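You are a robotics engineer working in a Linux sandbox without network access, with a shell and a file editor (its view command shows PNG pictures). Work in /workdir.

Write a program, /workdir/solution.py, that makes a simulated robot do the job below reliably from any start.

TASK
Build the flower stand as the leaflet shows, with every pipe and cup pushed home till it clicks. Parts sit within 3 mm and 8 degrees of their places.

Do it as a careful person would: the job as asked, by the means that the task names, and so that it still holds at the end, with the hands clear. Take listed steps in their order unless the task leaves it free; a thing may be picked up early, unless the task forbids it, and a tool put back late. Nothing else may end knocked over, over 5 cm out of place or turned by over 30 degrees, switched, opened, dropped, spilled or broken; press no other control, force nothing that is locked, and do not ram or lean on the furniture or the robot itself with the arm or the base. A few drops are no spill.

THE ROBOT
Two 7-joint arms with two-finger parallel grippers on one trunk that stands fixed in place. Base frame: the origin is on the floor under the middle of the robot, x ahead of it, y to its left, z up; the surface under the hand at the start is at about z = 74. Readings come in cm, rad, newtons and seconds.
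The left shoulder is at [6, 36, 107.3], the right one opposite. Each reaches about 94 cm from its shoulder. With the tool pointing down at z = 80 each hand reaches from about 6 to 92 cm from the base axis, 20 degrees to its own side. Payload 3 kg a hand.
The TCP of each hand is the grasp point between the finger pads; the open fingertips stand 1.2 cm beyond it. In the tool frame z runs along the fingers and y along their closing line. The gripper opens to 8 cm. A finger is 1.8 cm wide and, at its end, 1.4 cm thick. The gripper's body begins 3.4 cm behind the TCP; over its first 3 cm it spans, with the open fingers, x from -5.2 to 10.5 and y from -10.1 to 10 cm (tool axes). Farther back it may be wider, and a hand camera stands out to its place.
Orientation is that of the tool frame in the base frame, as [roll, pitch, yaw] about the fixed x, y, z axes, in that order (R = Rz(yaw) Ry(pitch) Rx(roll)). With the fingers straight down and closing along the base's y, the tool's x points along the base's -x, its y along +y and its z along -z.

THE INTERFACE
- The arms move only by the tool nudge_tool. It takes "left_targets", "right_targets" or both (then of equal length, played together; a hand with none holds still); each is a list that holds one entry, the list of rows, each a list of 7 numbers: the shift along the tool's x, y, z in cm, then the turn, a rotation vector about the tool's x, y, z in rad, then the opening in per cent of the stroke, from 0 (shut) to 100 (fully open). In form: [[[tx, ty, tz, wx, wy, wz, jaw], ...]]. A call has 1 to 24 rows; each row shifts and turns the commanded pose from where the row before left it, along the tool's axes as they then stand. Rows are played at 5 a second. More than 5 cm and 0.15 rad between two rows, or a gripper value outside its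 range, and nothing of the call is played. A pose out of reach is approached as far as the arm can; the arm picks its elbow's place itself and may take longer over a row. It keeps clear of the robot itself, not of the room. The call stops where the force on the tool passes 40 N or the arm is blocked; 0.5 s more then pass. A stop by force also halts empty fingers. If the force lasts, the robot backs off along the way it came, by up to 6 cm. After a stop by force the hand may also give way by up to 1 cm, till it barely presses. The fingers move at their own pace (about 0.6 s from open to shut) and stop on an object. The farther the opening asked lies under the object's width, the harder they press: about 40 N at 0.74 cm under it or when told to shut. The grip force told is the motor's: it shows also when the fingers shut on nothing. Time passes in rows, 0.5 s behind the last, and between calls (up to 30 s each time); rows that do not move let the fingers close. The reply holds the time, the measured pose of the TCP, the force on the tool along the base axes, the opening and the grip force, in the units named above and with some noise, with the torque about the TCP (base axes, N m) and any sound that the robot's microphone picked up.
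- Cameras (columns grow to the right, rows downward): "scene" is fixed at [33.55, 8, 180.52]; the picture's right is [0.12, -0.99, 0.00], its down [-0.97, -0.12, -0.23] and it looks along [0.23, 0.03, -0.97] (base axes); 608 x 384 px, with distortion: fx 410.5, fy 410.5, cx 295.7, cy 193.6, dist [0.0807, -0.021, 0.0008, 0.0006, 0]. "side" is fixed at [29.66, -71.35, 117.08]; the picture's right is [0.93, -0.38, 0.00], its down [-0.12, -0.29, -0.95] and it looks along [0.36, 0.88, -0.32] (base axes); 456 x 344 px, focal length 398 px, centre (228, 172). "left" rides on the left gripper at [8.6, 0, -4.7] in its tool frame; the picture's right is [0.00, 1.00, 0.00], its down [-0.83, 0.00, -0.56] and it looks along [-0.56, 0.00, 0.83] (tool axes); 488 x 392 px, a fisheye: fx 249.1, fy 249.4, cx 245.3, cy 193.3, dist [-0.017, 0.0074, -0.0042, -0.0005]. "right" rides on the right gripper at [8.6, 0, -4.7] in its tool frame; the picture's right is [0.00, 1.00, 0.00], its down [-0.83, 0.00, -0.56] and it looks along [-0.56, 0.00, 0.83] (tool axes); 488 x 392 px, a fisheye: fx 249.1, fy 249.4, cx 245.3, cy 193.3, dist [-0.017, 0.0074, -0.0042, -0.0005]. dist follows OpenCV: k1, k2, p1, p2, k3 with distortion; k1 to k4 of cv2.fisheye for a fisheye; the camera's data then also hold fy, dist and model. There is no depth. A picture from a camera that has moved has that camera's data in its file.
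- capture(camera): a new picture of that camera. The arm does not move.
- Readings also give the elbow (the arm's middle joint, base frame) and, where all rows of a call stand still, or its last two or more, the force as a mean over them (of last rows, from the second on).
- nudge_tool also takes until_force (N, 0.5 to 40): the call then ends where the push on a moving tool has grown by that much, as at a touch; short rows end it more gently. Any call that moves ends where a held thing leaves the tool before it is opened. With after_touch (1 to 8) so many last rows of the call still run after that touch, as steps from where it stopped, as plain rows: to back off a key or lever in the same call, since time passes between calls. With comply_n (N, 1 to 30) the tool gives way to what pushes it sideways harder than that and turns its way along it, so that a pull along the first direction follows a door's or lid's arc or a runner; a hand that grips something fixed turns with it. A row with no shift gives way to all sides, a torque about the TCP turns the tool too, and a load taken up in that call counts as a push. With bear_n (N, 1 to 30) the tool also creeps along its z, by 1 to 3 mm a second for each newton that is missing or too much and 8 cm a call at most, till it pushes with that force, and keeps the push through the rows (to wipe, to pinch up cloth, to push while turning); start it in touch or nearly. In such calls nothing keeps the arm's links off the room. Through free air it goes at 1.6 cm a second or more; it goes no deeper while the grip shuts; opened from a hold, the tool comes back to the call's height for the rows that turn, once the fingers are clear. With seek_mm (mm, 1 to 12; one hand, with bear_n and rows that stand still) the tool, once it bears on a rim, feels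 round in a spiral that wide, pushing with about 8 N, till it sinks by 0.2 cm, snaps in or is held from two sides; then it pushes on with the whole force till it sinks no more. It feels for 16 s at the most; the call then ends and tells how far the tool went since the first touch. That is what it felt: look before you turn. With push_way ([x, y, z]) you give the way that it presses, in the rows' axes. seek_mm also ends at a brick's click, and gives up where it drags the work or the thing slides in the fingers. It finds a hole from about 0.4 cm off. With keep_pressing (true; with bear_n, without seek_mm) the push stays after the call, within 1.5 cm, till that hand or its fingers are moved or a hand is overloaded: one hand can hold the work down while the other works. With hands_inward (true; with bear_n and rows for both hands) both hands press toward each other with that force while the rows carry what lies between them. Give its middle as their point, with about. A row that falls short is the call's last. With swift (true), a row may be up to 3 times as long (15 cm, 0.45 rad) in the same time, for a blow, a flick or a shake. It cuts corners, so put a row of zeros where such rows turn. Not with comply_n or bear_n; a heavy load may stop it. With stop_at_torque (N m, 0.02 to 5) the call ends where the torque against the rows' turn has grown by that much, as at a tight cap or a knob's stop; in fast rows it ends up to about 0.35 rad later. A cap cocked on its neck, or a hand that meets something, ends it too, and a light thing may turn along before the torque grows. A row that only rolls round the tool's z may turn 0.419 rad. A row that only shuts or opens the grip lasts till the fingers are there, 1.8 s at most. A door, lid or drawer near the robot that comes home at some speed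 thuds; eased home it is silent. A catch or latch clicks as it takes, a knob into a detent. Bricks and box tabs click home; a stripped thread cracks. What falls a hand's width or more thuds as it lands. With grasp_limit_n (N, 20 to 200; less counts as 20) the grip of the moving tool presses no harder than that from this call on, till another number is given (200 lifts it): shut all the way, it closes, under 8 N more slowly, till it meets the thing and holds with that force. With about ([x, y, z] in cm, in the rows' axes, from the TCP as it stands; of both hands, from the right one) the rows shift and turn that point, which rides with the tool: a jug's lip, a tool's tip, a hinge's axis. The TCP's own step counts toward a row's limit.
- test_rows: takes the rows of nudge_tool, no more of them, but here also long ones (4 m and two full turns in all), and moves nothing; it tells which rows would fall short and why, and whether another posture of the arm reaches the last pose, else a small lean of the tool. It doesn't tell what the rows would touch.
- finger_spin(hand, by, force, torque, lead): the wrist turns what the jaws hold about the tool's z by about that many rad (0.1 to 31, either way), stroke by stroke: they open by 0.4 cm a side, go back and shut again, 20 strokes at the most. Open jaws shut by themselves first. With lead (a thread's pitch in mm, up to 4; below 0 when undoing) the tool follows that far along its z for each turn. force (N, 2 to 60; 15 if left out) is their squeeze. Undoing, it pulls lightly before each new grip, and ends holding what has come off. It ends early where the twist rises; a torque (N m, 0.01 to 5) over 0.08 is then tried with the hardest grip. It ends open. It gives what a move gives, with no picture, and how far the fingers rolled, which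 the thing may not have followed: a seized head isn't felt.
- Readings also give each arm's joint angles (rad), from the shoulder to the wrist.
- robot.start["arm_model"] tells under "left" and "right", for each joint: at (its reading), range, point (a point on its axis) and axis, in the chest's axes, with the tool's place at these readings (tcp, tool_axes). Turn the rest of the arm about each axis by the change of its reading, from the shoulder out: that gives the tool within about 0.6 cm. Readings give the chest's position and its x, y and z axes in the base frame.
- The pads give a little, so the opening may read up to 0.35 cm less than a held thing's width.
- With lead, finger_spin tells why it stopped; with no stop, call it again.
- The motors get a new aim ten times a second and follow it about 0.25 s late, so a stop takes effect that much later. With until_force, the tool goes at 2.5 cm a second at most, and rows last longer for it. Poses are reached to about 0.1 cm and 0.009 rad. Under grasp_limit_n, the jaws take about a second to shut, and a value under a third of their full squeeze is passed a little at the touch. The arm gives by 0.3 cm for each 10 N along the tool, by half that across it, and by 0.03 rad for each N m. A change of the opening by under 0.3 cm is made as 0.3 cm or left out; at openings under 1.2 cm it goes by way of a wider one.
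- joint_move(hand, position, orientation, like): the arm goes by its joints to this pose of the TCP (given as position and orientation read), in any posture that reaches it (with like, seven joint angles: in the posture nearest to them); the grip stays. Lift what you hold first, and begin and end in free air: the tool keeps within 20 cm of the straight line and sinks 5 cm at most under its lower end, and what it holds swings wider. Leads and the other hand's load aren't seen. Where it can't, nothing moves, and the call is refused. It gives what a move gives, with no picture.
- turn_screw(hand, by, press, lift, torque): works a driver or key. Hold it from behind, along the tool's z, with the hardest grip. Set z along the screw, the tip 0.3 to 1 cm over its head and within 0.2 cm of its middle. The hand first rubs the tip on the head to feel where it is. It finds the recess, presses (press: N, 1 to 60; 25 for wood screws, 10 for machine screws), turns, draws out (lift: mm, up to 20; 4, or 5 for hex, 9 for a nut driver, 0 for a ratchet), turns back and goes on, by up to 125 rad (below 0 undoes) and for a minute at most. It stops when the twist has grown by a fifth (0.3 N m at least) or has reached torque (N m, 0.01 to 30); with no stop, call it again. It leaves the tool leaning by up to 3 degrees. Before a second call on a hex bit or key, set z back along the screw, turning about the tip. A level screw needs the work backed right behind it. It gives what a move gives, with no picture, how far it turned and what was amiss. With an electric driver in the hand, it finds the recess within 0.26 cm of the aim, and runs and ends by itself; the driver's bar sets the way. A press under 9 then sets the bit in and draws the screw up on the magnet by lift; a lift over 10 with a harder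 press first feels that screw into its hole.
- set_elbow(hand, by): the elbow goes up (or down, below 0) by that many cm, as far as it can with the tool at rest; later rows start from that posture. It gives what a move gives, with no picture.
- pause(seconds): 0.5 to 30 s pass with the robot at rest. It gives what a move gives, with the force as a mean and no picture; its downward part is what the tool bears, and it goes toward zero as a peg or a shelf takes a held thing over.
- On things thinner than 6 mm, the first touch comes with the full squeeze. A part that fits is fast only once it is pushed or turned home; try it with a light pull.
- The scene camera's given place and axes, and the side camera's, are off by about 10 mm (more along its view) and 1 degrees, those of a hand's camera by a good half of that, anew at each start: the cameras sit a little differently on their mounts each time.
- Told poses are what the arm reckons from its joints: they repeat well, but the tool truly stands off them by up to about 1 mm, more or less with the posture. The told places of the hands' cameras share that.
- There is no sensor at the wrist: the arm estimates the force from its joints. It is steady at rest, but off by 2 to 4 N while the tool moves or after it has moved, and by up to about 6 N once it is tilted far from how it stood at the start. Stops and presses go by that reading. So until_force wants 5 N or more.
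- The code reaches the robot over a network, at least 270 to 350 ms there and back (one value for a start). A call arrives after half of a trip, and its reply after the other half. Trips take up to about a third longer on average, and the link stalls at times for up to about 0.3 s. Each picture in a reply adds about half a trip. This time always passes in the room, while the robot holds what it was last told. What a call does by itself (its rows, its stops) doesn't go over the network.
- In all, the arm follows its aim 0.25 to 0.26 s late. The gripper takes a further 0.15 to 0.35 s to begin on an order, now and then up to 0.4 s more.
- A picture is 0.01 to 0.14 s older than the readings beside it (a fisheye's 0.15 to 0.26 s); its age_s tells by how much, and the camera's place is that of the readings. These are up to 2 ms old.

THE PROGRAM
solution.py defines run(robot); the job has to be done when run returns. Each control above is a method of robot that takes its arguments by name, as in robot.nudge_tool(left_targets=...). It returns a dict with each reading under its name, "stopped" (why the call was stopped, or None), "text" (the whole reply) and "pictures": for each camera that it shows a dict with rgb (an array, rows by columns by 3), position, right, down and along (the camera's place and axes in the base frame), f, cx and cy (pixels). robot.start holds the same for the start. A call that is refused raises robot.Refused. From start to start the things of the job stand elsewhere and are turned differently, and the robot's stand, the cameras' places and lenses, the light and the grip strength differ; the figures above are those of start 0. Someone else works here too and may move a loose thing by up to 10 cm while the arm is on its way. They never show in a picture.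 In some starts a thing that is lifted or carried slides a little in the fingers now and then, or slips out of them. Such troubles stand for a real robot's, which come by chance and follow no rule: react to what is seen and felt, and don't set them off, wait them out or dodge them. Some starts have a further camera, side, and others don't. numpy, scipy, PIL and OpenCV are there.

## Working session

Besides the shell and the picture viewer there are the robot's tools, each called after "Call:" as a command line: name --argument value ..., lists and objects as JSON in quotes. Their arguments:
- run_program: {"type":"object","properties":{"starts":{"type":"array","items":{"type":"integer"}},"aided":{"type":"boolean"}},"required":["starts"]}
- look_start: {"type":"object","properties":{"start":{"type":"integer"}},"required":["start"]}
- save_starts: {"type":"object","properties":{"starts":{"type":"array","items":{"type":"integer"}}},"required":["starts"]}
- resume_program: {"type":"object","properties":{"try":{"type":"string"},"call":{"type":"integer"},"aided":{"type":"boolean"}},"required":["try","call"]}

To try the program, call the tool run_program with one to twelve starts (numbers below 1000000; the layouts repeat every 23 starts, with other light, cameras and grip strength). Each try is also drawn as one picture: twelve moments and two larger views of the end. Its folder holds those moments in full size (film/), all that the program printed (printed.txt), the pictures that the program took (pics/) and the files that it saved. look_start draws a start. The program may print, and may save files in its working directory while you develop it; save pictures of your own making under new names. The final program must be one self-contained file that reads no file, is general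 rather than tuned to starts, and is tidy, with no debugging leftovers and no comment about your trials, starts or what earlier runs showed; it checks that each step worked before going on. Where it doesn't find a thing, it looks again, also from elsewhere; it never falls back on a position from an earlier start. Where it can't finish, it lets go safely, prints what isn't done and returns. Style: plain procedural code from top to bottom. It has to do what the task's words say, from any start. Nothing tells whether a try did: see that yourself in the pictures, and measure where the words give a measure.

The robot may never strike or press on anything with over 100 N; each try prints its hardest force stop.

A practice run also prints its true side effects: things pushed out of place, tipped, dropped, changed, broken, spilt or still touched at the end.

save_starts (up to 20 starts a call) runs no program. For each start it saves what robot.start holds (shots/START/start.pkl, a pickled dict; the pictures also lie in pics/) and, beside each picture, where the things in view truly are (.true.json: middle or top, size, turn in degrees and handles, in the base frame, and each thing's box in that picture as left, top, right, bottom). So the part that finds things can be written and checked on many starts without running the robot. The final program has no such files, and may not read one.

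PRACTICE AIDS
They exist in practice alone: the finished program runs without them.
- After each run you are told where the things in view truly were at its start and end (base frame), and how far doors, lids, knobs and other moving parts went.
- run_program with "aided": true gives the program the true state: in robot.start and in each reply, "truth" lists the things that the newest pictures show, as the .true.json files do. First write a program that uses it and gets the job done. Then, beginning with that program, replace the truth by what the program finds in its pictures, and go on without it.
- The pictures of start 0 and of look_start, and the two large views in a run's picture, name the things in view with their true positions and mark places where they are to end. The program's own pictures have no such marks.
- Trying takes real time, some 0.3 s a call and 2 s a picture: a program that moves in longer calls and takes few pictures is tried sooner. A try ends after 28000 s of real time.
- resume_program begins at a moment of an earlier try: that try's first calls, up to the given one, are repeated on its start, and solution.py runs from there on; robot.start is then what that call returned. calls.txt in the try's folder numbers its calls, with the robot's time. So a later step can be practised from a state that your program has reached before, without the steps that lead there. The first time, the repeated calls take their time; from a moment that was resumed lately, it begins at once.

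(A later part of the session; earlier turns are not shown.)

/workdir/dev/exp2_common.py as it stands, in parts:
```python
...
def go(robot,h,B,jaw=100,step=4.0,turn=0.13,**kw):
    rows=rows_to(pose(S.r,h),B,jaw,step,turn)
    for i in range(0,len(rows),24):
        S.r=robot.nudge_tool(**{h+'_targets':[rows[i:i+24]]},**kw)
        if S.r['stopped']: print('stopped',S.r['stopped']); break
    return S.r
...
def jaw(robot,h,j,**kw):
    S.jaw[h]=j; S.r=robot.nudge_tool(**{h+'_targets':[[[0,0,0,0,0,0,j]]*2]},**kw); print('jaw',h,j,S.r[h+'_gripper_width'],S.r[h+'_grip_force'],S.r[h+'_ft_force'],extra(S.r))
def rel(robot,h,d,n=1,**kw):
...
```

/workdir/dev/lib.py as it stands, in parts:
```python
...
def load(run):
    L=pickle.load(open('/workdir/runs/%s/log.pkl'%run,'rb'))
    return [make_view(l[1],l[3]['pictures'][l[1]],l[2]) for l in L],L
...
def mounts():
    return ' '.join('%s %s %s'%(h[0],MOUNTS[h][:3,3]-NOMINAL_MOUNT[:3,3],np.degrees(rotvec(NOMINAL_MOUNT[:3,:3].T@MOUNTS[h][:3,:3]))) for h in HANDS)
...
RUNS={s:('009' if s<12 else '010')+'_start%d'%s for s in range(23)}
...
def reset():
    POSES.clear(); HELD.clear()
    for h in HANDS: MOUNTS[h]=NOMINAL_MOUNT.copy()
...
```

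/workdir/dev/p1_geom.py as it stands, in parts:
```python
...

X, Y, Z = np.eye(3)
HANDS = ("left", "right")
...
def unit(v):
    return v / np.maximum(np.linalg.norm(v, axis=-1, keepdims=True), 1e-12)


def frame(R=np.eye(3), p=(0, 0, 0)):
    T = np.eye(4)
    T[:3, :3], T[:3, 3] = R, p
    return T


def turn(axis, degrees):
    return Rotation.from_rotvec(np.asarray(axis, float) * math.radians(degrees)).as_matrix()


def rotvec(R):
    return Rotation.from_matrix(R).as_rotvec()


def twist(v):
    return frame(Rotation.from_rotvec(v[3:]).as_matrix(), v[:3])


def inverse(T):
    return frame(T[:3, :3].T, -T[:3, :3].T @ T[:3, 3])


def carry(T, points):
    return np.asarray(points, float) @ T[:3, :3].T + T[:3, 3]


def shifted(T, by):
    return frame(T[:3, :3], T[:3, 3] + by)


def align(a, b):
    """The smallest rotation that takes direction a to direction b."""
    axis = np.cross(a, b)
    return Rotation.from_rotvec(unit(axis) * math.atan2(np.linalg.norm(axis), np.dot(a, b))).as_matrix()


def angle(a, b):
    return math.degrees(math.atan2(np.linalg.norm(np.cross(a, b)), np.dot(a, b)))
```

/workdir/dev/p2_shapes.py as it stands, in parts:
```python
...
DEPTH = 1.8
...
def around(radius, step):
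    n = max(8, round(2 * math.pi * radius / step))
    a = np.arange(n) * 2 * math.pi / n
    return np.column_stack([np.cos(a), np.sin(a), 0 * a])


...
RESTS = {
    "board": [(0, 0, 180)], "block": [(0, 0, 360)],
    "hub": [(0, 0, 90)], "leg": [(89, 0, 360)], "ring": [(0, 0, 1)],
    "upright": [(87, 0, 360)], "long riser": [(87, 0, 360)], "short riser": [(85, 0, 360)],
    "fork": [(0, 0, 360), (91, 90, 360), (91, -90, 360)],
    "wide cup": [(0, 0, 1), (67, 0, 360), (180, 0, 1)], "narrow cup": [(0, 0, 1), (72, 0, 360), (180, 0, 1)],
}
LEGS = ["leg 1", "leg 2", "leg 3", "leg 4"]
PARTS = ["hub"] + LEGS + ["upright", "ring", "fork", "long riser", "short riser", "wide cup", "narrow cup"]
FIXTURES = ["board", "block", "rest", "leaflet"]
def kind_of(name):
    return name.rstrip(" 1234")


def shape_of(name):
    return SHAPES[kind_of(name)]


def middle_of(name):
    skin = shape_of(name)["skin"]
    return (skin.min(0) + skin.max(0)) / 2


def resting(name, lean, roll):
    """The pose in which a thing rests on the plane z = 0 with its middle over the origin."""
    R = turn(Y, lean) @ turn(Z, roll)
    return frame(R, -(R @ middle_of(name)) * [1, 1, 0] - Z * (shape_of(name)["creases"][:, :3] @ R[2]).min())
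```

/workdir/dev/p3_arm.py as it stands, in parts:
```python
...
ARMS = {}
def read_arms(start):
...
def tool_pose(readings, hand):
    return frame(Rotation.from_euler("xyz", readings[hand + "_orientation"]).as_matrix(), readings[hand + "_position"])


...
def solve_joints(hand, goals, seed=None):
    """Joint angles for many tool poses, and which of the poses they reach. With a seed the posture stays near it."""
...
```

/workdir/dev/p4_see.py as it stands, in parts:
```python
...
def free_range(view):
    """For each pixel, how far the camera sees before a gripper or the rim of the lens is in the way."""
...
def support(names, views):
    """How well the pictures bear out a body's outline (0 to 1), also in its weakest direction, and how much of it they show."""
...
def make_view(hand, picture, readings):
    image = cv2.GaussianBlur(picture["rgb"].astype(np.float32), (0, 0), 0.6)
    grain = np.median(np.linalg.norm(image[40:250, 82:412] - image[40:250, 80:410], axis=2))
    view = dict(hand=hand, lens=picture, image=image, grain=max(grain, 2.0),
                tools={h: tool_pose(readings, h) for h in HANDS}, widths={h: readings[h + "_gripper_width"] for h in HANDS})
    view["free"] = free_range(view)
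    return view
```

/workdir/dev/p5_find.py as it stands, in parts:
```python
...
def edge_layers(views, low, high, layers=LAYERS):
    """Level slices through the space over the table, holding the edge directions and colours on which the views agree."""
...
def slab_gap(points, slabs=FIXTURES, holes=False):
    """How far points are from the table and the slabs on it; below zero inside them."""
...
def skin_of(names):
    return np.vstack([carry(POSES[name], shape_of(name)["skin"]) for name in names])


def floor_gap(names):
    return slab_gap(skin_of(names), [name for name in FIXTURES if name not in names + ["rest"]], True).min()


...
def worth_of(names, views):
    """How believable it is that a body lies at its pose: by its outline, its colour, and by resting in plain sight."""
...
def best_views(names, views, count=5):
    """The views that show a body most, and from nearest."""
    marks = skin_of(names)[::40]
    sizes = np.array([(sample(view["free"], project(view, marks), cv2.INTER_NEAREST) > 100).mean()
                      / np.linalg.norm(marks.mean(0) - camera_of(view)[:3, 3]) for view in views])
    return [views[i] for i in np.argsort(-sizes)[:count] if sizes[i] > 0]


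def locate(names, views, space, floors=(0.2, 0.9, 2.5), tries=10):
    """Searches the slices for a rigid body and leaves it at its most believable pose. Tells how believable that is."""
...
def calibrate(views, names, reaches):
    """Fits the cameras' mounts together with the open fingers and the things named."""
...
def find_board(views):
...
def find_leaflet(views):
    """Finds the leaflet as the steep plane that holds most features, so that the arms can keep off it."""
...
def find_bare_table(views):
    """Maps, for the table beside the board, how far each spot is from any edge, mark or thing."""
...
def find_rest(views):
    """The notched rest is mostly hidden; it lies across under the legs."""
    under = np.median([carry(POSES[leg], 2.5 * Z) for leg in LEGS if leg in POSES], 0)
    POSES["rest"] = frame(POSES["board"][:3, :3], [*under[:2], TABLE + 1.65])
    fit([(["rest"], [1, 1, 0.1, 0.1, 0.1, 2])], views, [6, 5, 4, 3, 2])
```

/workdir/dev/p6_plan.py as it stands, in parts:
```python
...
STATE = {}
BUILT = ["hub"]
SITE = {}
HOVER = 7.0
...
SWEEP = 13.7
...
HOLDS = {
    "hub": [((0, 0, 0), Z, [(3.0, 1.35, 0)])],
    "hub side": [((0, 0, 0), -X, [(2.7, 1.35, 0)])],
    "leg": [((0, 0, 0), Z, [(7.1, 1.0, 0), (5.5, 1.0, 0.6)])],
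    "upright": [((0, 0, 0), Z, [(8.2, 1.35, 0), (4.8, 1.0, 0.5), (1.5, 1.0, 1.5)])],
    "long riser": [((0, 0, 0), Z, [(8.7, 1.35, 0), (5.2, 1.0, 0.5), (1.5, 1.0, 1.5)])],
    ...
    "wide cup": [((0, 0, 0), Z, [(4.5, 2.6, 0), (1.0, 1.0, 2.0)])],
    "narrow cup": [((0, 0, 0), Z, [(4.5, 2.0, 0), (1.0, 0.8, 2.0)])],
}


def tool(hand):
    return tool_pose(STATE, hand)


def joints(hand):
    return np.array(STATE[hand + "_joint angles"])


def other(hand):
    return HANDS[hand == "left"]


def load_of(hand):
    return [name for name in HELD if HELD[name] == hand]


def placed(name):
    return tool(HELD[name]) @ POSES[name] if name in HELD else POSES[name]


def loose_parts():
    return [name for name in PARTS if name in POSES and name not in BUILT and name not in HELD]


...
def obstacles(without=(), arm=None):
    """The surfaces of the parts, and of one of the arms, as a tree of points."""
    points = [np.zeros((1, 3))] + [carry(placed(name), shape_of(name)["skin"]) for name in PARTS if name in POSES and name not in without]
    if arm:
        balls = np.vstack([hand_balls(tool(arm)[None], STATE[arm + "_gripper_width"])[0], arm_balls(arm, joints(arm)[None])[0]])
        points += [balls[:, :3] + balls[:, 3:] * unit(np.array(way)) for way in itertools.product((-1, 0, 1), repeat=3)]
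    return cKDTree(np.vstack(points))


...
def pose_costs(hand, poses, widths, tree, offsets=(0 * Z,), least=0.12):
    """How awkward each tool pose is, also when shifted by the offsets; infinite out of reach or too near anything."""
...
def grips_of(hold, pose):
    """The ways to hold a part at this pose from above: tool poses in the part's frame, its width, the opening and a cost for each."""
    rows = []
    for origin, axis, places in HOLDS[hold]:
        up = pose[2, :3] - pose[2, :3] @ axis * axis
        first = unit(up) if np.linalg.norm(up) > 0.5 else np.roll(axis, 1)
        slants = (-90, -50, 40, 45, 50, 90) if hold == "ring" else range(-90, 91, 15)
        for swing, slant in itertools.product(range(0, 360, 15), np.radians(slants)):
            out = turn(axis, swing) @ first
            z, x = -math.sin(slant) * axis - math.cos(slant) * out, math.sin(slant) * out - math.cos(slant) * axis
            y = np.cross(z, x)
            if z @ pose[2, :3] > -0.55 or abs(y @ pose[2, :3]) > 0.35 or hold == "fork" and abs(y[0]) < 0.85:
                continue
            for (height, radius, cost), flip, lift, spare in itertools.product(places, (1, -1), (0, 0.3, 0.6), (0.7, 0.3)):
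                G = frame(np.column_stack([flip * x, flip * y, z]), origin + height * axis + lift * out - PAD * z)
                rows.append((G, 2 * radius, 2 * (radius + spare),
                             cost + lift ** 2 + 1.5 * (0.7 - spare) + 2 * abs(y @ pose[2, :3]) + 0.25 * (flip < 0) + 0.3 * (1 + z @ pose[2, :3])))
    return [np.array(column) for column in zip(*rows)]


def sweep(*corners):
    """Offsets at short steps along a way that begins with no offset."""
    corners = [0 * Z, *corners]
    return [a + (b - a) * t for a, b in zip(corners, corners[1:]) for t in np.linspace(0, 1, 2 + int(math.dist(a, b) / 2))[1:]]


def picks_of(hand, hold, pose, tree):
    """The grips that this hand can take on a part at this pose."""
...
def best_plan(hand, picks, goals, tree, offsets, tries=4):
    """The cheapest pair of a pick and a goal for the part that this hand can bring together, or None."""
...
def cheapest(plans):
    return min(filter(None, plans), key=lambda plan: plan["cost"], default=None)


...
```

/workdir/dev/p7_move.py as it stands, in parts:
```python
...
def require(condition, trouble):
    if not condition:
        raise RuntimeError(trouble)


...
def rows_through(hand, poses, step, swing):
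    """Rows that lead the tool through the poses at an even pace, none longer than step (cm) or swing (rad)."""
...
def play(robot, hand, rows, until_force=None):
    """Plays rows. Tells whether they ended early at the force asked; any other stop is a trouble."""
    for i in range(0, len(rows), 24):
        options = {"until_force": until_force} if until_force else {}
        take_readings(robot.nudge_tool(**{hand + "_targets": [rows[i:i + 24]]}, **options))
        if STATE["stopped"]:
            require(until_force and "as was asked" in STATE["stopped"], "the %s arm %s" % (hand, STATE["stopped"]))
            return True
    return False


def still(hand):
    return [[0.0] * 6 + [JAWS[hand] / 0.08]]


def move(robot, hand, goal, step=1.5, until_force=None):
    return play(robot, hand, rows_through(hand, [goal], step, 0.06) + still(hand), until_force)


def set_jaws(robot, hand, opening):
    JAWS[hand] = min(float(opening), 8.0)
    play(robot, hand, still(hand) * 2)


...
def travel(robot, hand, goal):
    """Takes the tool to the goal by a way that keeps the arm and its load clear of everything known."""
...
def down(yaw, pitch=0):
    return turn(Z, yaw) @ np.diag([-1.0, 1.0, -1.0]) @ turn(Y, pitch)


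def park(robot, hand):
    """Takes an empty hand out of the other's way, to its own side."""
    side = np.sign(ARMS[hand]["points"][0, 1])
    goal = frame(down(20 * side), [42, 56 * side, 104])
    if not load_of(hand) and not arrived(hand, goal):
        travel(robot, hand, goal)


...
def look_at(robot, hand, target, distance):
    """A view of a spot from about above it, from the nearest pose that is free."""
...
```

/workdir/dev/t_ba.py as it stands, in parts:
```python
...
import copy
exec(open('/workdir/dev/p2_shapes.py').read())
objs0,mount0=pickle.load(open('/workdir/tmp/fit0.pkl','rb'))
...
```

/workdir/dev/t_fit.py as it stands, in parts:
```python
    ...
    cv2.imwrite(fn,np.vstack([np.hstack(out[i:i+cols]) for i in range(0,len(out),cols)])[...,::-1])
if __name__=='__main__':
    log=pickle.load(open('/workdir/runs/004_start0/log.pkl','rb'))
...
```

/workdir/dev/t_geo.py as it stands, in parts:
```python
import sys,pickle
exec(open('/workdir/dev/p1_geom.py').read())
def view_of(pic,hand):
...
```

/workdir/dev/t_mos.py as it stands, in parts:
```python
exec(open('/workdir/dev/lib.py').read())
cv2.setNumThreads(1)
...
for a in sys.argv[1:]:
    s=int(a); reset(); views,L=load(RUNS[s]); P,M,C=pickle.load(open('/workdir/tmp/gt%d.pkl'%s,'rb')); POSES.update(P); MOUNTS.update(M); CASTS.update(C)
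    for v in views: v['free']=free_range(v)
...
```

```bash
cd /workdir/dev; python3 - <<'E'
s=open('p6_plan.py').read()
s=s.replace('''        slants = (-90, -50, 40, 45, 50, 90) if hold == "ring" else range(-90, 91, 15)
        for swing, slant in itertools.product(range(0, 360, 15), np.radians(slants)):''','''        for swing, slant in itertools.product(range(0, 360, 15), np.radians(SLANTS.get(hold, range(-90, 91, 15)))):''')
s=s.replace('''    "narrow cup": [((0, 0, 0), Z, [(4.5, 2.0, 0), (1.0, 0.8, 2.0)])],
}
''','''    "narrow cup": [((0, 0, 0), Z, [(4.5, 2.0, 0), (1.0, 0.8, 2.0)])],
}
SLANTS = {"ring": (38, 41, 44, 65, 90), "hub side": (12, 20), "fork collar": (70, 80, 90)}
''')
s=s.replace('''itertools.product(places, (1, -1), (0, 0.3, 0.6), (0.7, 0.3)):''','''itertools.product(places, flips, (0, 0.3, 0.6), (0.7, 0.3)):''')
s=s.replace('''    rows = []
    for origin, axis, places in HOLDS[hold]:''','''    rows, flips = [], (-1,) if hold == "hub side" else (1, -1)
    for origin, axis, places in HOLDS[hold]:''')
s+='''

# Where each part goes: the part that takes it, its origin there, and how far it slides on.
JOINTS = {
    "leg": ("hub", (DEPTH, 0, 0), DEPTH), "upright": ("hub", (0, 0, 2.1), DEPTH), "ring": ("upright", (0, 0, -0.75), 10.05),
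    "fork": ("upright", (0, 0, 7.5), DEPTH), "long riser": ("fork", (5.5, 0, 6.2), DEPTH), "short riser": ("fork", (-5.5, 0, 6.2), DEPTH),
    "wide cup": ("long riser", (0, 0, 8.0), DEPTH), "narrow cup": ("short riser", (0, 0, 4.8), DEPTH),
}


def seat_of(name):
    parent, spot, _ = JOINTS[kind_of(name)]
    hub, base = placed("hub"), placed(parent)
    return frame(align(hub[:3, 2], base[:3, 2]) @ hub[:3, :3] @ turn(Y, 90 * (name in LEGS)), carry(base, spot))


def plan_fitting(name):
    """The best way to take a part from where it lies straight to its seat, or None."""
    seat, depth = seat_of(name), JOINTS[kind_of(name)][2]
    goals = [seat @ frame(turn(Z, spin)) for spin in range(0, 360, 90 if name == "fork" else 15)]
    way_out = (depth + 1) * seat[:3, 2]
    bracing = "right" if load_of("right") else None
    return cheapest(best_plan(hand, picks_of(hand, kind_of(name), POSES[name], obstacles(arm=bracing)), goals,
                              obstacles([name], bracing), sweep(way_out, way_out + 4 * Z))
                    for hand in (["left"] if name in LEGS else HANDS))


def could_fit(name, pose):
    """What fitting a part from this pose would cost once its turn has come; infinite if it cannot be done."""
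    known = dict(POSES)
    for part in [part for part in loose_parts() if in_the_way(part)] + (BUILT[1:] if name in LEGS else []):
        del POSES[part]
    if name in LEGS or len(BUILT) <= len(LEGS):
        POSES["hub"] = SITE["pose"]
    for part in PARTS[len(LEGS) + 1:PARTS.index(name)]:
        if part not in BUILT:
            POSES[part] = seat_of(part)
    POSES[name] = pose
    plan = plan_fitting(name)
    POSES.update(known)
    for part in set(POSES) - set(known):
        del POSES[part]
    return plan["cost"] if plan else np.inf


def in_the_way(name, site=None):
    """Whether a part lies where the legs are fed in and swung round."""
    local = carry(inverse(SITE["pose"] if site is None else site), skin_of([name]))
    return bool((np.hypot(local[:, 0], local[:, 1]) < SWEEP + 1.3 + 3 * (local[:, 2] > 1.8)).any()
                or (np.hypot(local[:, 0] - SWEEP, local[:, 1]) < 3.6).any())


def choose_site():
    """The hub's pose on the board for building: room to swing the legs, easy for both arms, and with little to clear away."""
    sites = np.array([frame(turn(Z, feed), carry(POSES["board"], [x, y, 2.15]))
                      for x, y, feed in itertools.product(range(-4, 5, 2), range(-10, 11), range(60, 121, 15))])
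    rim = np.vstack([SWEEP * around(SWEEP, 1.5), (SWEEP + 2.8) * X]) - 0.6 * Z
    empty = obstacles(PARTS)
    sites = sites[[slab_gap(carry(site, rim), FIXTURES[1:]).min() > 1.2 for site in sites]]
    require(len(sites), "there is no room on the board")
    costs = (pose_costs("right", sites @ frame(down(0, -16), -2.7 * X), 4, empty, [0 * Z, HOVER * Z])[0]
             + pose_costs("left", sites @ frame(down(0, 30), 9 * X + 0.5 * Z), 4, empty, [0 * Z, HOVER * Z])[0])
    require(np.isfinite(costs.min()), "the arms cannot meet over the board")
    for i in np.flatnonzero(costs < costs.min() + 2):
        costs[i] += (sum((1.5 if name in LEGS else 0.5) * in_the_way(name, sites[i]) for name in loose_parts())
                     + 0.02 * math.dist(sites[i, :2, 3], POSES["board"][:2, 3]) + 0.3 * abs(sites[i, 0, 0]) - 100)
    SITE["pose"] = sites[costs.argmin()]


def stands_free(name, pose, tree):
    """Whether a part could be left at this pose: on an even surface, apart from other things and from the stand."""
    skin = carry(pose, shape_of(name)["skin"])
    feet = skin[skin[:, 2] < skin[:, 2].min() + 0.25]
    feet = (feet[::len(feet) // 10 + 1, None] + 1.2 * around(1, 1)).reshape(-1, 3)
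    skin = skin[::5]
    if feet[0, 2] < TABLE + 0.5:
        cells = np.clip(np.int32((skin[:, :2] - BARE["low"]) / 0.5), 0, np.array(BARE["room"].shape) - 1)
        if BARE["room"][tuple(cells.T)].min() < 2:
            return False
    return (np.abs(slab_gap(feet, holes=True)).max() < 0.4 and slab_gap(skin + 0.5 * Z).min() > 0.3
            and slab_gap(skin, ["rest", "leaflet"]).min() > skin[:, 2].min() - TABLE - 0.1
            and tree.query(skin, distance_upper_bound=4)[0].min() > 3.2
            and np.linalg.norm(skin[:, :2] - SITE["pose"][:2, 3], axis=1).min() > SWEEP + 4.5)


def plan_parking(name):
    """A way to put a part aside so that it can be fitted from there later, or None."""
    pose, tree = POSES[name], obstacles([name])
    picks = {hand: picks_of(hand, kind_of(name), pose, obstacles()) for hand in HANDS}
    spots = carry(POSES["board"], [(x, y, 0) for x in np.arange(-21, 25, 3) for y in np.arange(-66, 67, 3)])
    spots[:, 2] = TABLE + 6
    spots[:, 2] -= slab_gap(spots, FIXTURES[:2])
    spots = spots[np.argsort(np.linalg.norm(spots - SITE["pose"][:3, 3] + 6 * X, axis=1) + RANDOM.uniform(0, 3 * STATE["setbacks"], len(spots)))]
    for lean, roll, _ in sorted(RESTS[kind_of(name)], key=lambda rest: -resting(name, *rest[:2])[2, :3] @ pose[2, :3] if name == "fork"
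                                else abs(rest[0] - angle(pose[:3, 2], Z))):
        rest = resting(name, lean, roll)
        spins = [0] if name == "fork" or lean == 0 else [round(math.degrees(math.atan2(pose[2, 1], -pose[2, 0])))] if abs(pose[2, 2]) < 0.7 else range(0, 360, 30)
        found = []
        for hand in [hand for hand in HANDS if picks[hand]]:
            shoulder, tried = ARMS[hand]["points"][0], []
            for spot in spots[np.linalg.norm(spots - shoulder, axis=1) < 86]:
                if len(tried) == 5 or any(math.dist(spot, past) < 7 for past in tried):
                    continue
                goals = [frame(turn(Z, yaw), spot) @ rest for yaw in range(0, 360, 30)]
                goals = [goal for goal in goals if stands_free(name, goal, tree)]
                if len(goals) > 3:
                    tried.append(spot)
                    goals.sort(key=lambda goal: -goal[:2, 2] @ unit(spot - shoulder)[:2])
                    for goal in goals[::2]:
                        plan = best_plan(hand, picks[hand], [goal @ frame(turn(Z, spin)) for spin in spins], tree, sweep(HOVER * Z), 1)
                        if plan:
                            plan["cost"] += (could_fit(name, goal) if name != "hub" else 0) + math.dist(spot, pose[:3, 3]) / 40
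                            if np.isfinite(plan["cost"]):
                                found.append(plan)
                                break
                    if found and found[-1]["hand"] == hand:
                        break
        if found:
            return cheapest(found)
    return None
'''
open('p6_plan.py','w').write(s)
s=open('p2_shapes.py').read()
s=s.replace('''"wide cup": [(0, 0, 1), (67, 0, 360), (180, 0, 1)], "narrow cup": [(0, 0, 1), (72, 0, 360), (180, 0, 1)],''','''"wide cup": [(0, 0, 1), (67, 0, 360), (90, 0, 360), (180, 0, 1)],
    "narrow cup": [(0, 0, 1), (72, 0, 360), (90, 0, 360), (180, 0, 1)],''')
open('p2_shapes.py','w').write(s)
E
cat > p8_job.py <<'E'


# ---------------------------------------------------------------- the job

SEARCH_ORDER = ["block"] + LEGS + ["hub", "wide cup", "narrow cup", "ring", "upright", "fork", "long riser", "short riser"]
UNCLICKED = []
CLOSE = [10, 8, 6, 4, 3, 3, 2, 2]


def body_of(name):
    """The names of the things that move as one with this one."""
    return list(BUILT) if name == "hub" else [name]


def first_look(robot):
    """Finds the board, and how the cameras sit on their mounts."""
    views = [make_view(hand, robot.start["pictures"][hand], robot.start) for hand in HANDS if hand in robot.start["pictures"]]
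    for x, y in ((64, 22), (52, 28), (74, 18)):
        views += [look_at(robot, hand, np.array([x, side * y, TABLE]), 46) for hand, side in (("right", -1), ("left", 1))]
        if find_board(views):
            return views
    del POSES["board"]
    require(False, "the work board is not in sight")


def survey(robot):
    """Looks over the table from twelve places and finds every thing that lies there."""
    first = "block" not in POSES
    earlier, views = first_look(robot) if first else [], []
    jitter = np.append(RANDOM.uniform(-4, 4, 2), 0) * (STATE["setbacks"] > 0)
    for hand, lanes in (("right", (-8, -26, -45)), ("left", (38, 20, 3))):
        park(robot, other(hand))
        for x, y in zip((-10, 8, 8, -10, -10, 8), np.repeat(lanes, 2)):
            views.append(look_at(robot, hand, POSES["board"][:3, 3] + [x, y, 0] + jitter, 31))
    if first:
        calibrate(earlier + views, ["board"], [8, 6, 4, 3, 2, 2])
    POSES.pop("leaflet", None)
    find_leaflet(earlier + views)
    missing = [name for name in SEARCH_ORDER if name == "hub" or name not in BUILT]
    for name in [name for name in missing if name in POSES]:
        near = best_views(body_of(name), views)
        fit([(body_of(name), [0.5, 0.5, 0.2, 0.3, 0.3, 3] if name == "block" or len(body_of(name)) > 1 else [0.5, 0.5, 0.2, 4, 4, 6])], near, [4, 3, 2, 2])
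        if worth_of(body_of(name), near) > 0.5:
            missing.remove(name)
        elif len(body_of(name)) == 1:
            del POSES[name]
    space = edge_layers(views, POSES["board"][:2, 3] - [27, 70], POSES["board"][:2, 3] + [33, 60])
    for name in missing:
        worth = locate(body_of(name), views, space, [0.9] if name == "block" else (0.2, 0.9, 2.5))
        if worth < 0.25:
            print("I do not see the %s." % name)
            if len(body_of(name)) == 1:
                del POSES[name]
    if first:
        calibrate(views, [name for name in POSES if name != "leaflet"], [3, 2, 2, 2])
    if "rest" not in POSES and any(leg in POSES for leg in LEGS):
        find_rest(views)
    find_bare_table(views)
    require("block" in POSES and "hub" in POSES, "the hub or the block is not in sight")
    if not SITE:
        choose_site()


def confirm(names, views):
    """Fits a lying thing, and the loose things round it, to close pictures, which must bear them out."""
    single = len(names) == 1
    fit([(names, [0.5, 0.5, 0.2, 4, 4, 6] if single else [0.5, 0.5, 0.15, 0.6, 0.6, 3])], views, CLOSE)
    if single and names[0] not in UNCLICKED:
        POSES[names[0]] = shifted(POSES[names[0]], -Z * np.clip(floor_gap(names), -0.5, 0.5))
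        fit([(names, [0.3, 0.3, 0.05, 2, 2, 3])], views, [4, 3, 2, 2])
    share = support(names, views)[0]
    note("confirm", names[0], share)  # DEV
    require(share > 0.3, "the %s is not where it was" % names[0])
    if len(views) == 1:
        tree = cKDTree(skin_of(names))
        for name in loose_parts():
            if name not in names and tree.query(skin_of([name])[::10])[0].min() < 10:
                fit([([name], [0.2, 0.2, 0.1, 1, 1, 2])], views, [5, 4, 3, 2])
                share, length = support([name], views)
                note("neighbour", name, share, length)  # DEV
                require(share > 0.22 or length < 60, "the %s is not where it was" % name)


def take_hold(hand, names):
    for name in names:
        POSES[name], HELD[name] = inverse(tool(hand)) @ POSES[name], hand


def pick(robot, plan, names):
    """Grips a thing as planned. Returns False, with nothing touched, if a closer look calls for another plan."""
    hand, grip = plan["hand"], plan["grip"]
    park(robot, other(hand))
    JAWS[hand] = plan["opening"]
    travel(robot, hand, shifted(POSES[names[0]] @ grip, HOVER * Z))
    views = [look(robot, hand)]
    confirm(names, views)
    goal = POSES[names[0]] @ grip
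    if not np.isfinite(pose_costs(hand, goal[None], JAWS[hand], obstacles(), [0 * Z] + sweep(HOVER * Z), -0.05)[0][0]):
        return False
    touched = play(robot, hand, rows_through(hand, [shifted(goal, 4 * Z), goal], 0.5, 0.04) + still(hand), 12)
    require(not touched, "the fingers met something beside the %s" % names[0])
    confirm(names, views + [look(robot, hand)])
    goal = POSES[names[0]] @ grip
    note("pick correction", names[0], carry(inverse(tool(hand)), goal[:3, 3]))  # DEV
    require(math.dist(goal[:3, 3], tool(hand)[:3, 3]) < 1.0, "the %s has moved" % names[0])
    if math.dist(goal[:3, 3], tool(hand)[:3, 3]) > 0.08:
        move(robot, hand, frame(tool(hand)[:3, :3], goal[:3, 3]), 0.3)
    set_jaws(robot, hand, 0)
    require(abs(STATE[hand + "_gripper_width"] + 0.15 - plan["width"]) < 0.45, "the fingers missed the %s" % names[0])
    take_hold(hand, names)
    return True


def lift(robot, hand, height=HOVER):
    move(robot, hand, shifted(tool(hand), height * Z))


def check_hold(hand, name, views):
    """Measures how a part lies in the fingers."""
    require(STATE[hand + "_gripper_width"] > 1.0, "the %s has slipped from the fingers" % name)
    before = POSES[name]  # DEV
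    fit([([name], [0.3, 0.08, 0.3, 2, 6, 2])], views, [14, 11] + CLOSE)
    share = support([name], views)[0]
    note("hold", name, share, (inverse(before) @ POSES[name])[:3, 3], np.degrees(rotvec(POSES[name][:3, :3] @ before[:3, :3].T)))  # DEV
    require(share > 0.3, "the %s has shifted in the fingers" % name)


def push_on(hand, way, free):
    return float((np.array(free) - STATE[hand + "_ft_force"]) @ way)


def advance(robot, hand, way, distance, step, until_force):
    """Goes along a line till the force has grown by so much. Tells whether it has."""
    return play(robot, hand, rows_through(hand, [shifted(tool(hand), distance * way)], step, 1), until_force)


def let_go(robot, hand, opening, way=-Z, free=None):
    """Takes off what push is left, opens the fingers and goes up."""
    if free is not None and push_on(hand, way, free) > 3:
        move(robot, hand, shifted(tool(hand), -0.025 * push_on(hand, way, free) * way), 0.3)
    for name in load_of(hand):
        POSES[name] = placed(name)
        del HELD[name]
    set_jaws(robot, hand, opening)
    lift(robot, hand)


def put_down(robot, plan, name):
    hand = plan["hand"]
    lift(robot, hand)
    travel(robot, hand, shifted(plan["goal"] @ inverse(POSES[name]), HOVER * Z))
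    check_hold(hand, name, [look(robot, hand)])
    goal = plan["goal"] @ inverse(POSES[name])
    require(not move(robot, hand, shifted(goal, 0.6 * Z), 0.5, 10), "the %s met something on its way down" % name)
    free = STATE[hand + "_ft_force"]
    require(advance(robot, hand, -Z, 1.4, 0.12, 5), "nothing bears the %s" % name)
    let_go(robot, hand, plan["opening"], -Z, free)


def push_home(robot, hand, name, way, free, clicks):
    for force in (20, 27, 34):
        if STATE["clicks"] == clicks:
            advance(robot, hand, way, 1.8, 0.1, max(5, force - push_on(hand, way, free)))
            note("push", name, push_on(hand, way, free), STATE["clicks"] - clicks)  # DEV
    require(STATE["clicks"] > clicks, "the %s did not click" % name)


def sight_seat(hand, name, views):
    """Measures the held part and the part that is to take it in the same pictures."""
    parent = JOINTS[kind_of(name)][0]
    check_hold(hand, name, views)
    before = seat_of(name)  # DEV
    fit([(BUILT, [0.3, 0.3, 0.3, 3, 3, 3] if "hub" in HELD else [0.4, 0.4, 0.12, 0.3, 0.3, 1.5])], views, CLOSE)
    if parent != "hub":
        fit([([parent], [0.1, 0.1, 0.08, 0.4, 0.4, 0.7])], views, [3, 2, 2, 2])
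    share = support([parent], views)[0]
    note("seat", name, share, seat_of(name)[:3, 3], seat_of(name)[:3, 3] - before[:3, 3])  # DEV
    require(share > 0.25, "the %s is not where it was" % parent)


def insert(robot, plan, name):
    """Brings the held part to its seat, slides it in, pushes it home and lets go."""
    hand, depth, spin = plan["hand"], JOINTS[kind_of(name)][2], inverse(seat_of(name)) @ plan["goal"]

    def tool_at(out):
        return seat_of(name) @ frame(p=out * Z) @ spin @ inverse(POSES[name])

    lift(robot, hand)
    travel(robot, hand, shifted(tool_at(depth + 1), 4 * Z))
    views = [look(robot, hand)]
    sight_seat(hand, name, views)
    require(not move(robot, hand, tool_at(depth + 1), 0.5, 10), "the %s met something on its way in" % name)
    clicks = STATE["clicks"]
    for aside in [0 * X] + [r * (turn(Z, a) @ X) for r in (0.17, 0.35) for a in (0, 180, 90, 270)]:
        sight_seat(hand, name, views + [look(robot, hand)])
        seat = seat_of(name)
        way, aside = -seat[:3, 2], seat[:3, :3] @ aside
        require(not move(robot, hand, shifted(tool_at(depth + 0.5), aside), 0.3, 10), "the %s met something on its way in" % name)
        note("aim", name, carry(inverse(seat), placed(name)[:3, 3]), angle(placed(name)[:3, 2], seat[:3, 2]))  # DEV
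        free = STATE[hand + "_ft_force"]
        play(robot, hand, rows_through(hand, [shifted(tool_at(0.15), aside)], 0.2, 1), 6)
        note("probe", name, carry(inverse(seat), placed(name)[:3, 3]), STATE[hand + "_ft_force"], free)  # DEV
        if (seat[:3, 3] - placed(name)[:3, 3]) @ way < 1.15:
            break
        move(robot, hand, tool_at(depth + 1), 0.5)
    else:
        require(False, "the %s does not go in" % name)
    if name == "ring":
        advance(robot, hand, way, 1.0, 0.12, max(5, 5 - push_on(hand, way, free)))
    elif name == "fork":
        UNCLICKED.append(name)
    else:
        push_home(robot, hand, name, way, free, clicks)
    let_go(robot, hand, plan["opening"], way, free)
    POSES[name] = seat_of(name) @ spin
    if "hub" in HELD:
        take_hold(HELD["hub"], [name])
    BUILT.append(name)


def press_fork(robot):
    """Takes the fork, which stands loose in the upright, by its middle, lines it up with the legs and pushes it home."""
    plan = cheapest(best_plan(hand, picks_of(hand, "fork collar", POSES["fork"], obstacles()), [POSES["fork"]], obstacles(), [])
                    for hand in HANDS)
    require(plan, "the fork's middle is out of reach")
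    hand = plan["hand"]
    if pick(robot, plan, ["fork"]):
        fork, clicks, free = placed("fork"), STATE["clicks"], STATE[hand + "_ft_force"]
        bar = fork[:3, 0] @ POSES["hub"][:3, :3]
        askew = (math.degrees(math.atan2(bar[1], bar[0])) + 45) % 90 - 45
        note("askew", askew)  # DEV
        if abs(askew) > 0.8:
            move(robot, hand, fork @ frame(turn(Z, -askew)) @ inverse(POSES["fork"]), 0.3)
        push_home(robot, hand, "fork", -Z, free, clicks)
        let_go(robot, hand, plan["opening"], -Z, free)
        POSES["fork"][:3, 3] = seat_of("fork")[:3, 3]
        UNCLICKED.remove("fork")


def put_aside(robot, names):
    """Moves one of these parts, or else a neighbour that hems it in, to where it is in no one's way and easy to take."""
    tree = cKDTree(skin_of(names))
    others = [name for name in loose_parts() + (BUILT if len(BUILT) == 1 else []) if name not in names]
    gaps = {name: tree.query(skin_of([name])[::5])[0].min() for name in others}
    for name in names + sorted((name for name in others if gaps[name] < 8), key=gaps.get):
        plan = plan_parking(name)
        if plan:
            print("Putting the %s aside." % name)
            if pick(robot, plan, [name]):
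                put_down(robot, plan, name)
            return
    require(False, "the %s cannot be taken" % names[0])


def bring_hub(robot):
    goals = [SITE["pose"] @ frame(turn(Z, spin)) for spin in range(0, 360, 90)]
    plan = cheapest(best_plan(hand, picks_of(hand, "hub", POSES["hub"], obstacles()), goals, obstacles(["hub"]), sweep(HOVER * Z))
                    for hand in HANDS)
    if plan is None:
        put_aside(robot, ["hub"])
    elif pick(robot, plan, ["hub"]):
        put_down(robot, plan, "hub")


def fit_leg(robot, name):
    """The right hand turns the next free socket toward the left hand and backs the hub while that one pushes a leg in."""
    if len(BUILT) == 1:
        POSES["hub"] = max((POSES["hub"] @ frame(turn(Z, spin)) for spin in range(0, 360, 90)), key=lambda T: T[:3, 0] @ SITE["pose"][:3, 0])
    goal = shifted(SITE["pose"], 0.2 * Z)
    brace = best_plan("right", picks_of("right", "hub side", POSES["hub"], obstacles()), [goal], obstacles(BUILT), sweep(HOVER * Z))
    require(brace, "the hub cannot be held")
    if not pick(robot, brace, list(BUILT)):
        return
    start = shifted(placed("hub"), 0.2 * Z)
    spin = rotvec(goal[:3, :3] @ start[:3, :3].T)
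    way = [frame(Rotation.from_rotvec(spin * t).as_matrix() @ start[:3, :3], start[:3, 3] + t * (goal - start)[:3, 3]) for t in np.linspace(0, 1, 20)]
    play(robot, "right", rows_through("right", [pose @ inverse(POSES["hub"]) for pose in way], 0.6, 0.08) + still("right"))
    plan = plan_fitting(name)
    require(plan, "the left hand cannot bring a leg to the hub")
    if pick(robot, plan, [name]):
        insert(robot, plan, name)
    move(robot, "right", shifted(tool("right"), Z * (SITE["pose"] - placed("hub"))[2, 3]), 0.2)
    let_go(robot, "right", brace["opening"])
    if name in BUILT:
        POSES["hub"] = POSES["hub"] @ frame(turn(Z, -90))


def next_step(robot):
    """Does the next thing that the leaflet asks for, or the next thing needed to make room for it."""
    if UNCLICKED:
        return press_fork(robot)
    name = PARTS[len(BUILT)]
    require(name in POSES, "the %s is not in sight" % name)
    if name in LEGS:
        blocking = [part for part in loose_parts() if in_the_way(part)]
        if blocking:
            put_aside(robot, sorted(blocking, key=lambda part: -skin_of([part])[:, 2].max()))
        elif len(BUILT) == 1 and math.dist(POSES["hub"][:3, 3], SITE["pose"][:3, 3]) > 2:
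            bring_hub(robot)
        elif np.isinf(could_fit(name, POSES[name])):
            put_aside(robot, [name])
        else:
            fit_leg(robot, name)
    else:
        plan = plan_fitting(name)
        if plan is None:
            put_aside(robot, [name])
        elif pick(robot, plan, [name]):
            insert(robot, plan, name)


def free_hands(robot):
    for hand in HANDS:
        if STATE[hand + "_gripper_width"] < 0.5:
            for name in load_of(hand):
                del HELD[name], POSES[name]
        elif load_of(hand):
            free = STATE[hand + "_ft_force"]
            advance(robot, hand, -Z, 30, 0.4, 6)
        let_go(robot, hand, min(STATE[hand + "_gripper_width"] + 1.2, 8))


def run(robot):
    read_arms(robot.start)
    STATE.update(robot.start, clicks=0, setbacks=0)
    lost = True
    for _ in range(90):
        try:
            if lost:
                survey(robot)
                lost = False
            if len(BUILT) == len(PARTS) or STATE["setbacks"] > MOST_SETBACKS:
                break
            next_step(robot)
        except (RuntimeError, robot.Refused) as trouble:
            print("Setback: %s." % trouble)
            STATE["setbacks"] += 1
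            lost = True
            free_hands(robot)
            if STATE["setbacks"] > MOST_SETBACKS:
                break
    for hand in HANDS:
        park(robot, hand)
    left = UNCLICKED + [name for name in PARTS if name not in BUILT]
    print("Not done: %s." % ", ".join(left) if left else "The flower stand is built.")
E
cat > mock.py <<'E'
# kinematic stand-in for the robot: checks plans and logic on the true layouts, without pictures
exec(open('/workdir/dev/lib.py').read())
cv2.setNumThreads(1)
MOST_SETBACKS=2
def note(*a): pass
class Mock:
    class Refused(Exception): pass
    def __init__(s,n):
        s.start=pickle.load(open('/workdir/shots/%d/start.pkl'%n,'rb')); read_arms(s.start); s.t=0; s.calls=0; s.worst=9
        s.q={h:np.array(s.start[h+'_joint angles']) for h in HANDS}; s.T={h:tool_pose(s.start,h) for h in HANDS}; s.w={h:8. for h in HANDS}
    def reply(s,stopped=None,text=''):
        r=dict(stopped=stopped,text=text,time=s.t)
        for h in HANDS: r.update({h+'_position':s.T[h][:3,3].copy(),h+'_orientation':Rotation.from_matrix(s.T[h][:3,:3]).as_euler('xyz'),h+'_joint angles':s.q[h],h+'_gripper_width':s.w[h],h+'_ft_force':[0,0,0]})
        return r
    def nudge_tool(s,until_force=None,**kw):
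        (k,(rows,)),=kw.items(); h=k[:-8]; assert len(rows)<=24; s.calls+=1; s.t+=.85
        for r in rows:
            assert np.linalg.norm(r[:3])<=5 and np.linalg.norm(r[3:6])<=.15 and 0<=r[6]<=100,r
            s.t+=max(.2,np.linalg.norm(r[:3])/2.5 if until_force else 0)
            s.T[h]=s.T[h]@twist(np.array(r[:6])); q,ok=solve_joints(h,s.T[h][None],s.q[h]); s.q[h]=q[0]
            if not ok[0]: print('   !! out of reach',h,s.T[h][:3,3],q[0])
            s.w[h]=r[6]*.08 if r[6]>0 else s.width[h]
            if until_force==5 and np.linalg.norm(r[:3])>0: return s.reply('as was asked') 
            if until_force and until_force>15: return s.reply('as was asked','heard: snap')
        return s.reply()
    def test_rows(s,**kw):
        (k,(rows,)),=kw.items(); assert len(rows)<=24; s.t+=.35; return dict(text='ok')
def look(robot,hand): robot.t+=1; return None
def confirm(names,views): pass
def check_hold(*a): pass
def sight_seat(*a): pass
_pick=pick
def pick(robot,plan,names):
    robot.width=dict(getattr(robot,'width',{}),**{plan['hand']:plan['width']-.12}); P=POSES[names[0]]@plan['grip']; G=plan['goal']@plan['grip']
    if VERB: print('  %3.0fs %-11s %s cost %.1f open %.1f  pick %s tilt %.0f  goal %s tilt %.0f'%(robot.t,names[0],plan['hand'][0],plan['cost'],plan['opening']-plan['width'],P[:3,3].round(0),angle(P[:3,2],-Z),G[:3,3].round(0),angle(G[:3,2],-Z)))
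    SUM.append('%s%s%.1f'%(names[0][:2],'.' if plan['hand']=='left' else ':',plan['cost']) if names[0] not in LEGS[1:] and not (names[0]=='hub' and len(BUILT)>1) else ''); return _pick(robot,plan,names)
_put=put_down
def put_down(robot,plan,name): _put(robot,plan,name); POSES[name]=plan['goal']; SUM.append('>')
def survey(robot):
    if not SITE: choose_site(); SUM.append('site %s %.0f |'%((SITE['pose'][:2,3]-POSES['board'][:2,3]).round(0),angle(SITE['pose'][:3,0],X)))
def prepare(n):
    reset(); views,L=load(RUNS[n]); P,M,C=pickle.load(open('/workdir/tmp/gt%d.pkl'%n,'rb')); POSES.update(P); MOUNTS.update(M); CASTS.update(C)
    if POSES['board'][0,0]<0: POSES['board']=POSES['board']@frame(turn(Z,180))
    for v in views: v['free']=free_range(v)
    find_leaflet(views); find_bare_table(views)
    for k in PARTS: POSES[k]=shifted(POSES[k],-Z*floor_gap([k]))
    BUILT[1:]=[]; SITE.clear(); UNCLICKED.clear(); JAWS.update(left=8.,right=8.)
if __name__=='__main__':
  VERB='-v' in sys.argv
  for n in [int(a) for a in sys.argv[1:] if a.isdigit()]:
    prepare(n); SUM=[]; t0=time.time(); m=Mock(n); _print=print
    if not VERB: print=lambda *a: SUM.append('[%s]'%a[0]) if not a[0].startswith(('Putting','The fl')) else None
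    run(m); print=_print
    print(n,'cpu %.0f robot %.0f calls %d'%(time.time()-t0,m.t,m.calls),' '.join(x for x in SUM if x),flush=True)
E
python3 mock.py -v 0
```

```text
Putting the wide cup aside.
    0s wide cup    r cost 0.9 open 1.4  pick [55. 19. 80.] tilt 1  goal [51. 25. 80.] tilt 0
Putting the narrow cup aside.
   27s narrow cup  r cost 1.4 open 1.4  pick [68. -2. 77.] tilt 3  goal [ 62. -10.  79.] tilt 3
Putting the upright aside.
   52s upright     l cost 4.2 open 1.4  pick [68.  4. 77.] tilt 19  goal [ 66. -17.  78.] tilt 18
Putting the long riser aside.
   86s long riser  l cost 3.0 open 1.4  pick [55.  2. 77.] tilt 11  goal [64. 57. 76.] tilt 12
Putting the ring aside.
  114s ring        r cost 5.3 open 1.4  pick [79. 11. 77.] tilt 43  goal [ 75. -11.  79.] tilt 46
  148s hub         l cost 0.3 open 1.4  pick [66. 13. 80.] tilt 0  goal [66. 10. 80.] tilt 0
  182s hub         r cost 1.0 open 1.4  pick [66.  7. 77.] tilt 12  goal [66.  7. 77.] tilt 12
  205s leg 1       l cost 0.8 open 1.4  pick [54. 38. 77.] tilt 30  goal [66. 19. 77.] tilt 30
  239s hub         r cost 1.2 open 1.4  pick [63. 10. 77.] tilt 12  goal [66.  7. 77.] tilt 12
  260s leg 2       l cost 0.7 open 1.4  pick [60. 38. 77.] tilt 30  goal [66. 19. 77.] tilt 30
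  294s hub         r cost 1.2 open 1.4  pick [63. 10. 77.] tilt 12  goal [66.  7. 77.] tilt 12
  315s leg 3       l cost 0.7 open 1.4  pick [67. 38. 77.] tilt 30  goal [66. 19. 77.] tilt 30
  348s hub         r cost 1.2 open 1.4  pick [63. 10. 77.] tilt 12  goal [66.  7. 77.] tilt 12
  369s leg 4       l cost 0.7 open 1.4  pick [73. 38. 77.] tilt 30  goal [66. 19. 77.] tilt 30
  403s upright     r cost 1.9 open 1.4  pick [ 67. -17.  78.] tilt 27  goal [67.  9. 84.] tilt 60
  440s ring        l cost 1.9 open 1.4  pick [ 75. -11.  79.] tilt 46  goal [66.  9. 80.] tilt 46
  490s fork        r cost 0.6 open 1.4  pick [ 76. -19.  82.] tilt 0  goal [61. 10. 93.] tilt 0
  526s fork        l cost 0.6 open 1.4  pick [66. 10. 90.] tilt 10  goal [66. 10. 90.] tilt 10
  551s long riser  l cost 1.0 open 1.4  pick [64. 57. 76.] tilt 42  goal [ 72.  10. 101.] tilt 45
  589s short riser r cost 0.7 open 1.4  pick [49. -2. 77.] tilt 54  goal [60. 10. 98.] tilt 30
  629s wide cup    l cost 0.4 open 1.4  pick [51. 25. 80.] tilt 15  goal [ 72.  10. 105.] tilt 15
  667s narrow cup  r cost 0.7 open 1.4  pick [ 62. -10.  79.] tilt 42  goal [ 61.  10. 102.] tilt 30
The flower stand is built.
0 cpu 83 robot 710 calls 234 site [-0. -0.] 90 | wi:0.9 > na:1.4 > up.4.2 > lo.3.0 > ri:5.3 > hu.0.3 > hu:1.0 le.0.8 up:1.9 ri.1.9 fo:0.6 fo.0.6 lo.1.0 sh:0.7 wi.0.4 na:0.7
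```

```bash
cd /workdir/dev; cat > tail.py <<'E'


import pickle, traceback, time as _time
MOST_SETBACKS = 3
_LOG, _run, _look, _NOTES = [], run, look, open("notes.txt", "w", buffering=1)
np.set_printoptions(precision=2, suppress=True, linewidth=200)
_print = print


def note(*a):
    _print("%4.0f v%d" % (STATE.get("time", 0), len(_LOG) - 1), *[x if isinstance(x, str) else np.round(x, 2) for x in a], file=_NOTES)


def print(*a):
    note(*a)
    if not a[0].startswith("Putting"):
        _print("%.0f" % STATE.get("time", 0), *a)


def look(robot, hand):
    reply = robot.capture(camera=hand)
    picture = reply["pictures"][hand]
    _LOG.append(dict(hand=hand, state={k: v for k, v in STATE.items() if k not in ("pictures", "arm_model", "truth")}, truth=reply.get("truth"),
                     picture=dict(picture, rgb=cv2.imencode(".png", picture["rgb"])[1]), poses=dict(POSES), held=dict(HELD), mounts=dict(MOUNTS),
                     casts=dict(CASTS), built=list(BUILT), site=dict(SITE)))
    with open("views.pkl", "ab") as f:
        pickle.dump(_LOG[-1], f)
    _LOG[-1] = None
    return make_view(hand, picture, STATE)


class _Proxy:
    def __init__(self, robot):
        self.robot, self.start, self.Refused = robot, robot.start, robot.Refused

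    def __getattr__(self, name):
        def call(**kw):
            reply = getattr(self.robot, name)(**kw)
            extra = [l for l in reply.get("text", "").split("\n") if not l.startswith(("time", "left_", "right_", "chest")) and "allow a turn" not in l
                     and "as was asked" not in l and "every row is in reach" not in l]
            if name != "capture" and extra:
                note("  TEXT", name, " | ".join(extra)[:400])
            if name == "nudge_tool":
                h = "left" if "left_targets" in kw else "right"
                _CALLS.write("%.1f %s rows %d uf %s %s p %s F %s w %s q %s\n" % (reply["time"], h[0], len(kw[h + "_targets"][0]), kw.get("until_force"), "STOP" if reply["stopped"] else "",
                             reply[h + "_position"], reply[h + "_ft_force"], reply[h + "_gripper_width"], np.round(reply[h + "_joint angles"], 2)))
            return reply
        return call


_CALLS = open("moves.txt", "w", buffering=1)


def run(robot):
    pickle.dump(robot.start, open("start.pkl", "wb"))
    t = _time.time()
    try:
        _run(_Proxy(robot))
    except Exception:
        _print(traceback.format_exc()[-900:])
    _print("real %.0f cpu %.0f" % (_time.time() - t, _time.process_time()))
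E
cat > build.sh <<'E'
#!/bin/bash
# build.sh        -> development build with logging;  build.sh final -> clean build
cd /workdir/dev
if [ "$1" = final ]; then cat p[0-9]_*.py | grep -v '# DEV$' > ../solution.py; else cat p[0-9]_*.py tail.py > ../solution.py; fi
python3 -c "import ast;ast.parse(open('/workdir/solution.py').read())"; wc -l ../solution.py
E
chmod +x build.sh
python3 - <<'E'
s=open('/workdir/dev/p8_job.py').read()
s=s.replace('''    JAWS[hand] = plan["opening"]
    travel(robot, hand, shifted(POSES[names[0]] @ grip''','''    JAWS[hand] = plan["opening"]
    note("pick", names[0], hand, plan["cost"], (POSES[names[0]] @ grip)[:3, 3], angle((POSES[names[0]] @ grip)[:3, 2], -Z), (plan["goal"] @ grip)[:3, 3], angle((plan["goal"] @ grip)[:3, 2], -Z))  # DEV
    travel(robot, hand, shifted(POSES[names[0]] @ grip''')
s=s.replace('''        if worth < 0.25:''','''        note("found", name, worth, carry(POSES[name], middle_of(name)), angle(POSES[name][:3, 2], Z))  # DEV
        if worth < 0.25:''')
open('/workdir/dev/p8_job.py','w').write(s)
s=open('/workdir/dev/p1_geom.py').read()
s=s.replace('X, Y, Z = np.eye(3)','cv2.setNumThreads(1)\nX, Y, Z = np.eye(3)')
open('/workdir/dev/p1_geom.py','w').write(s)
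E
./build.sh
export OMP_NUM_THREADS=1 OPENBLAS_NUM_THREADS=1; nohup python3 mock.py 1 2 3 4 5 6 7 8 9 10 11 12 13 14 15 16 17 18 19 20 21 22 > ../tmp/mock1.txt 2>&1 &
```

```text
1607 ../solution.py
```

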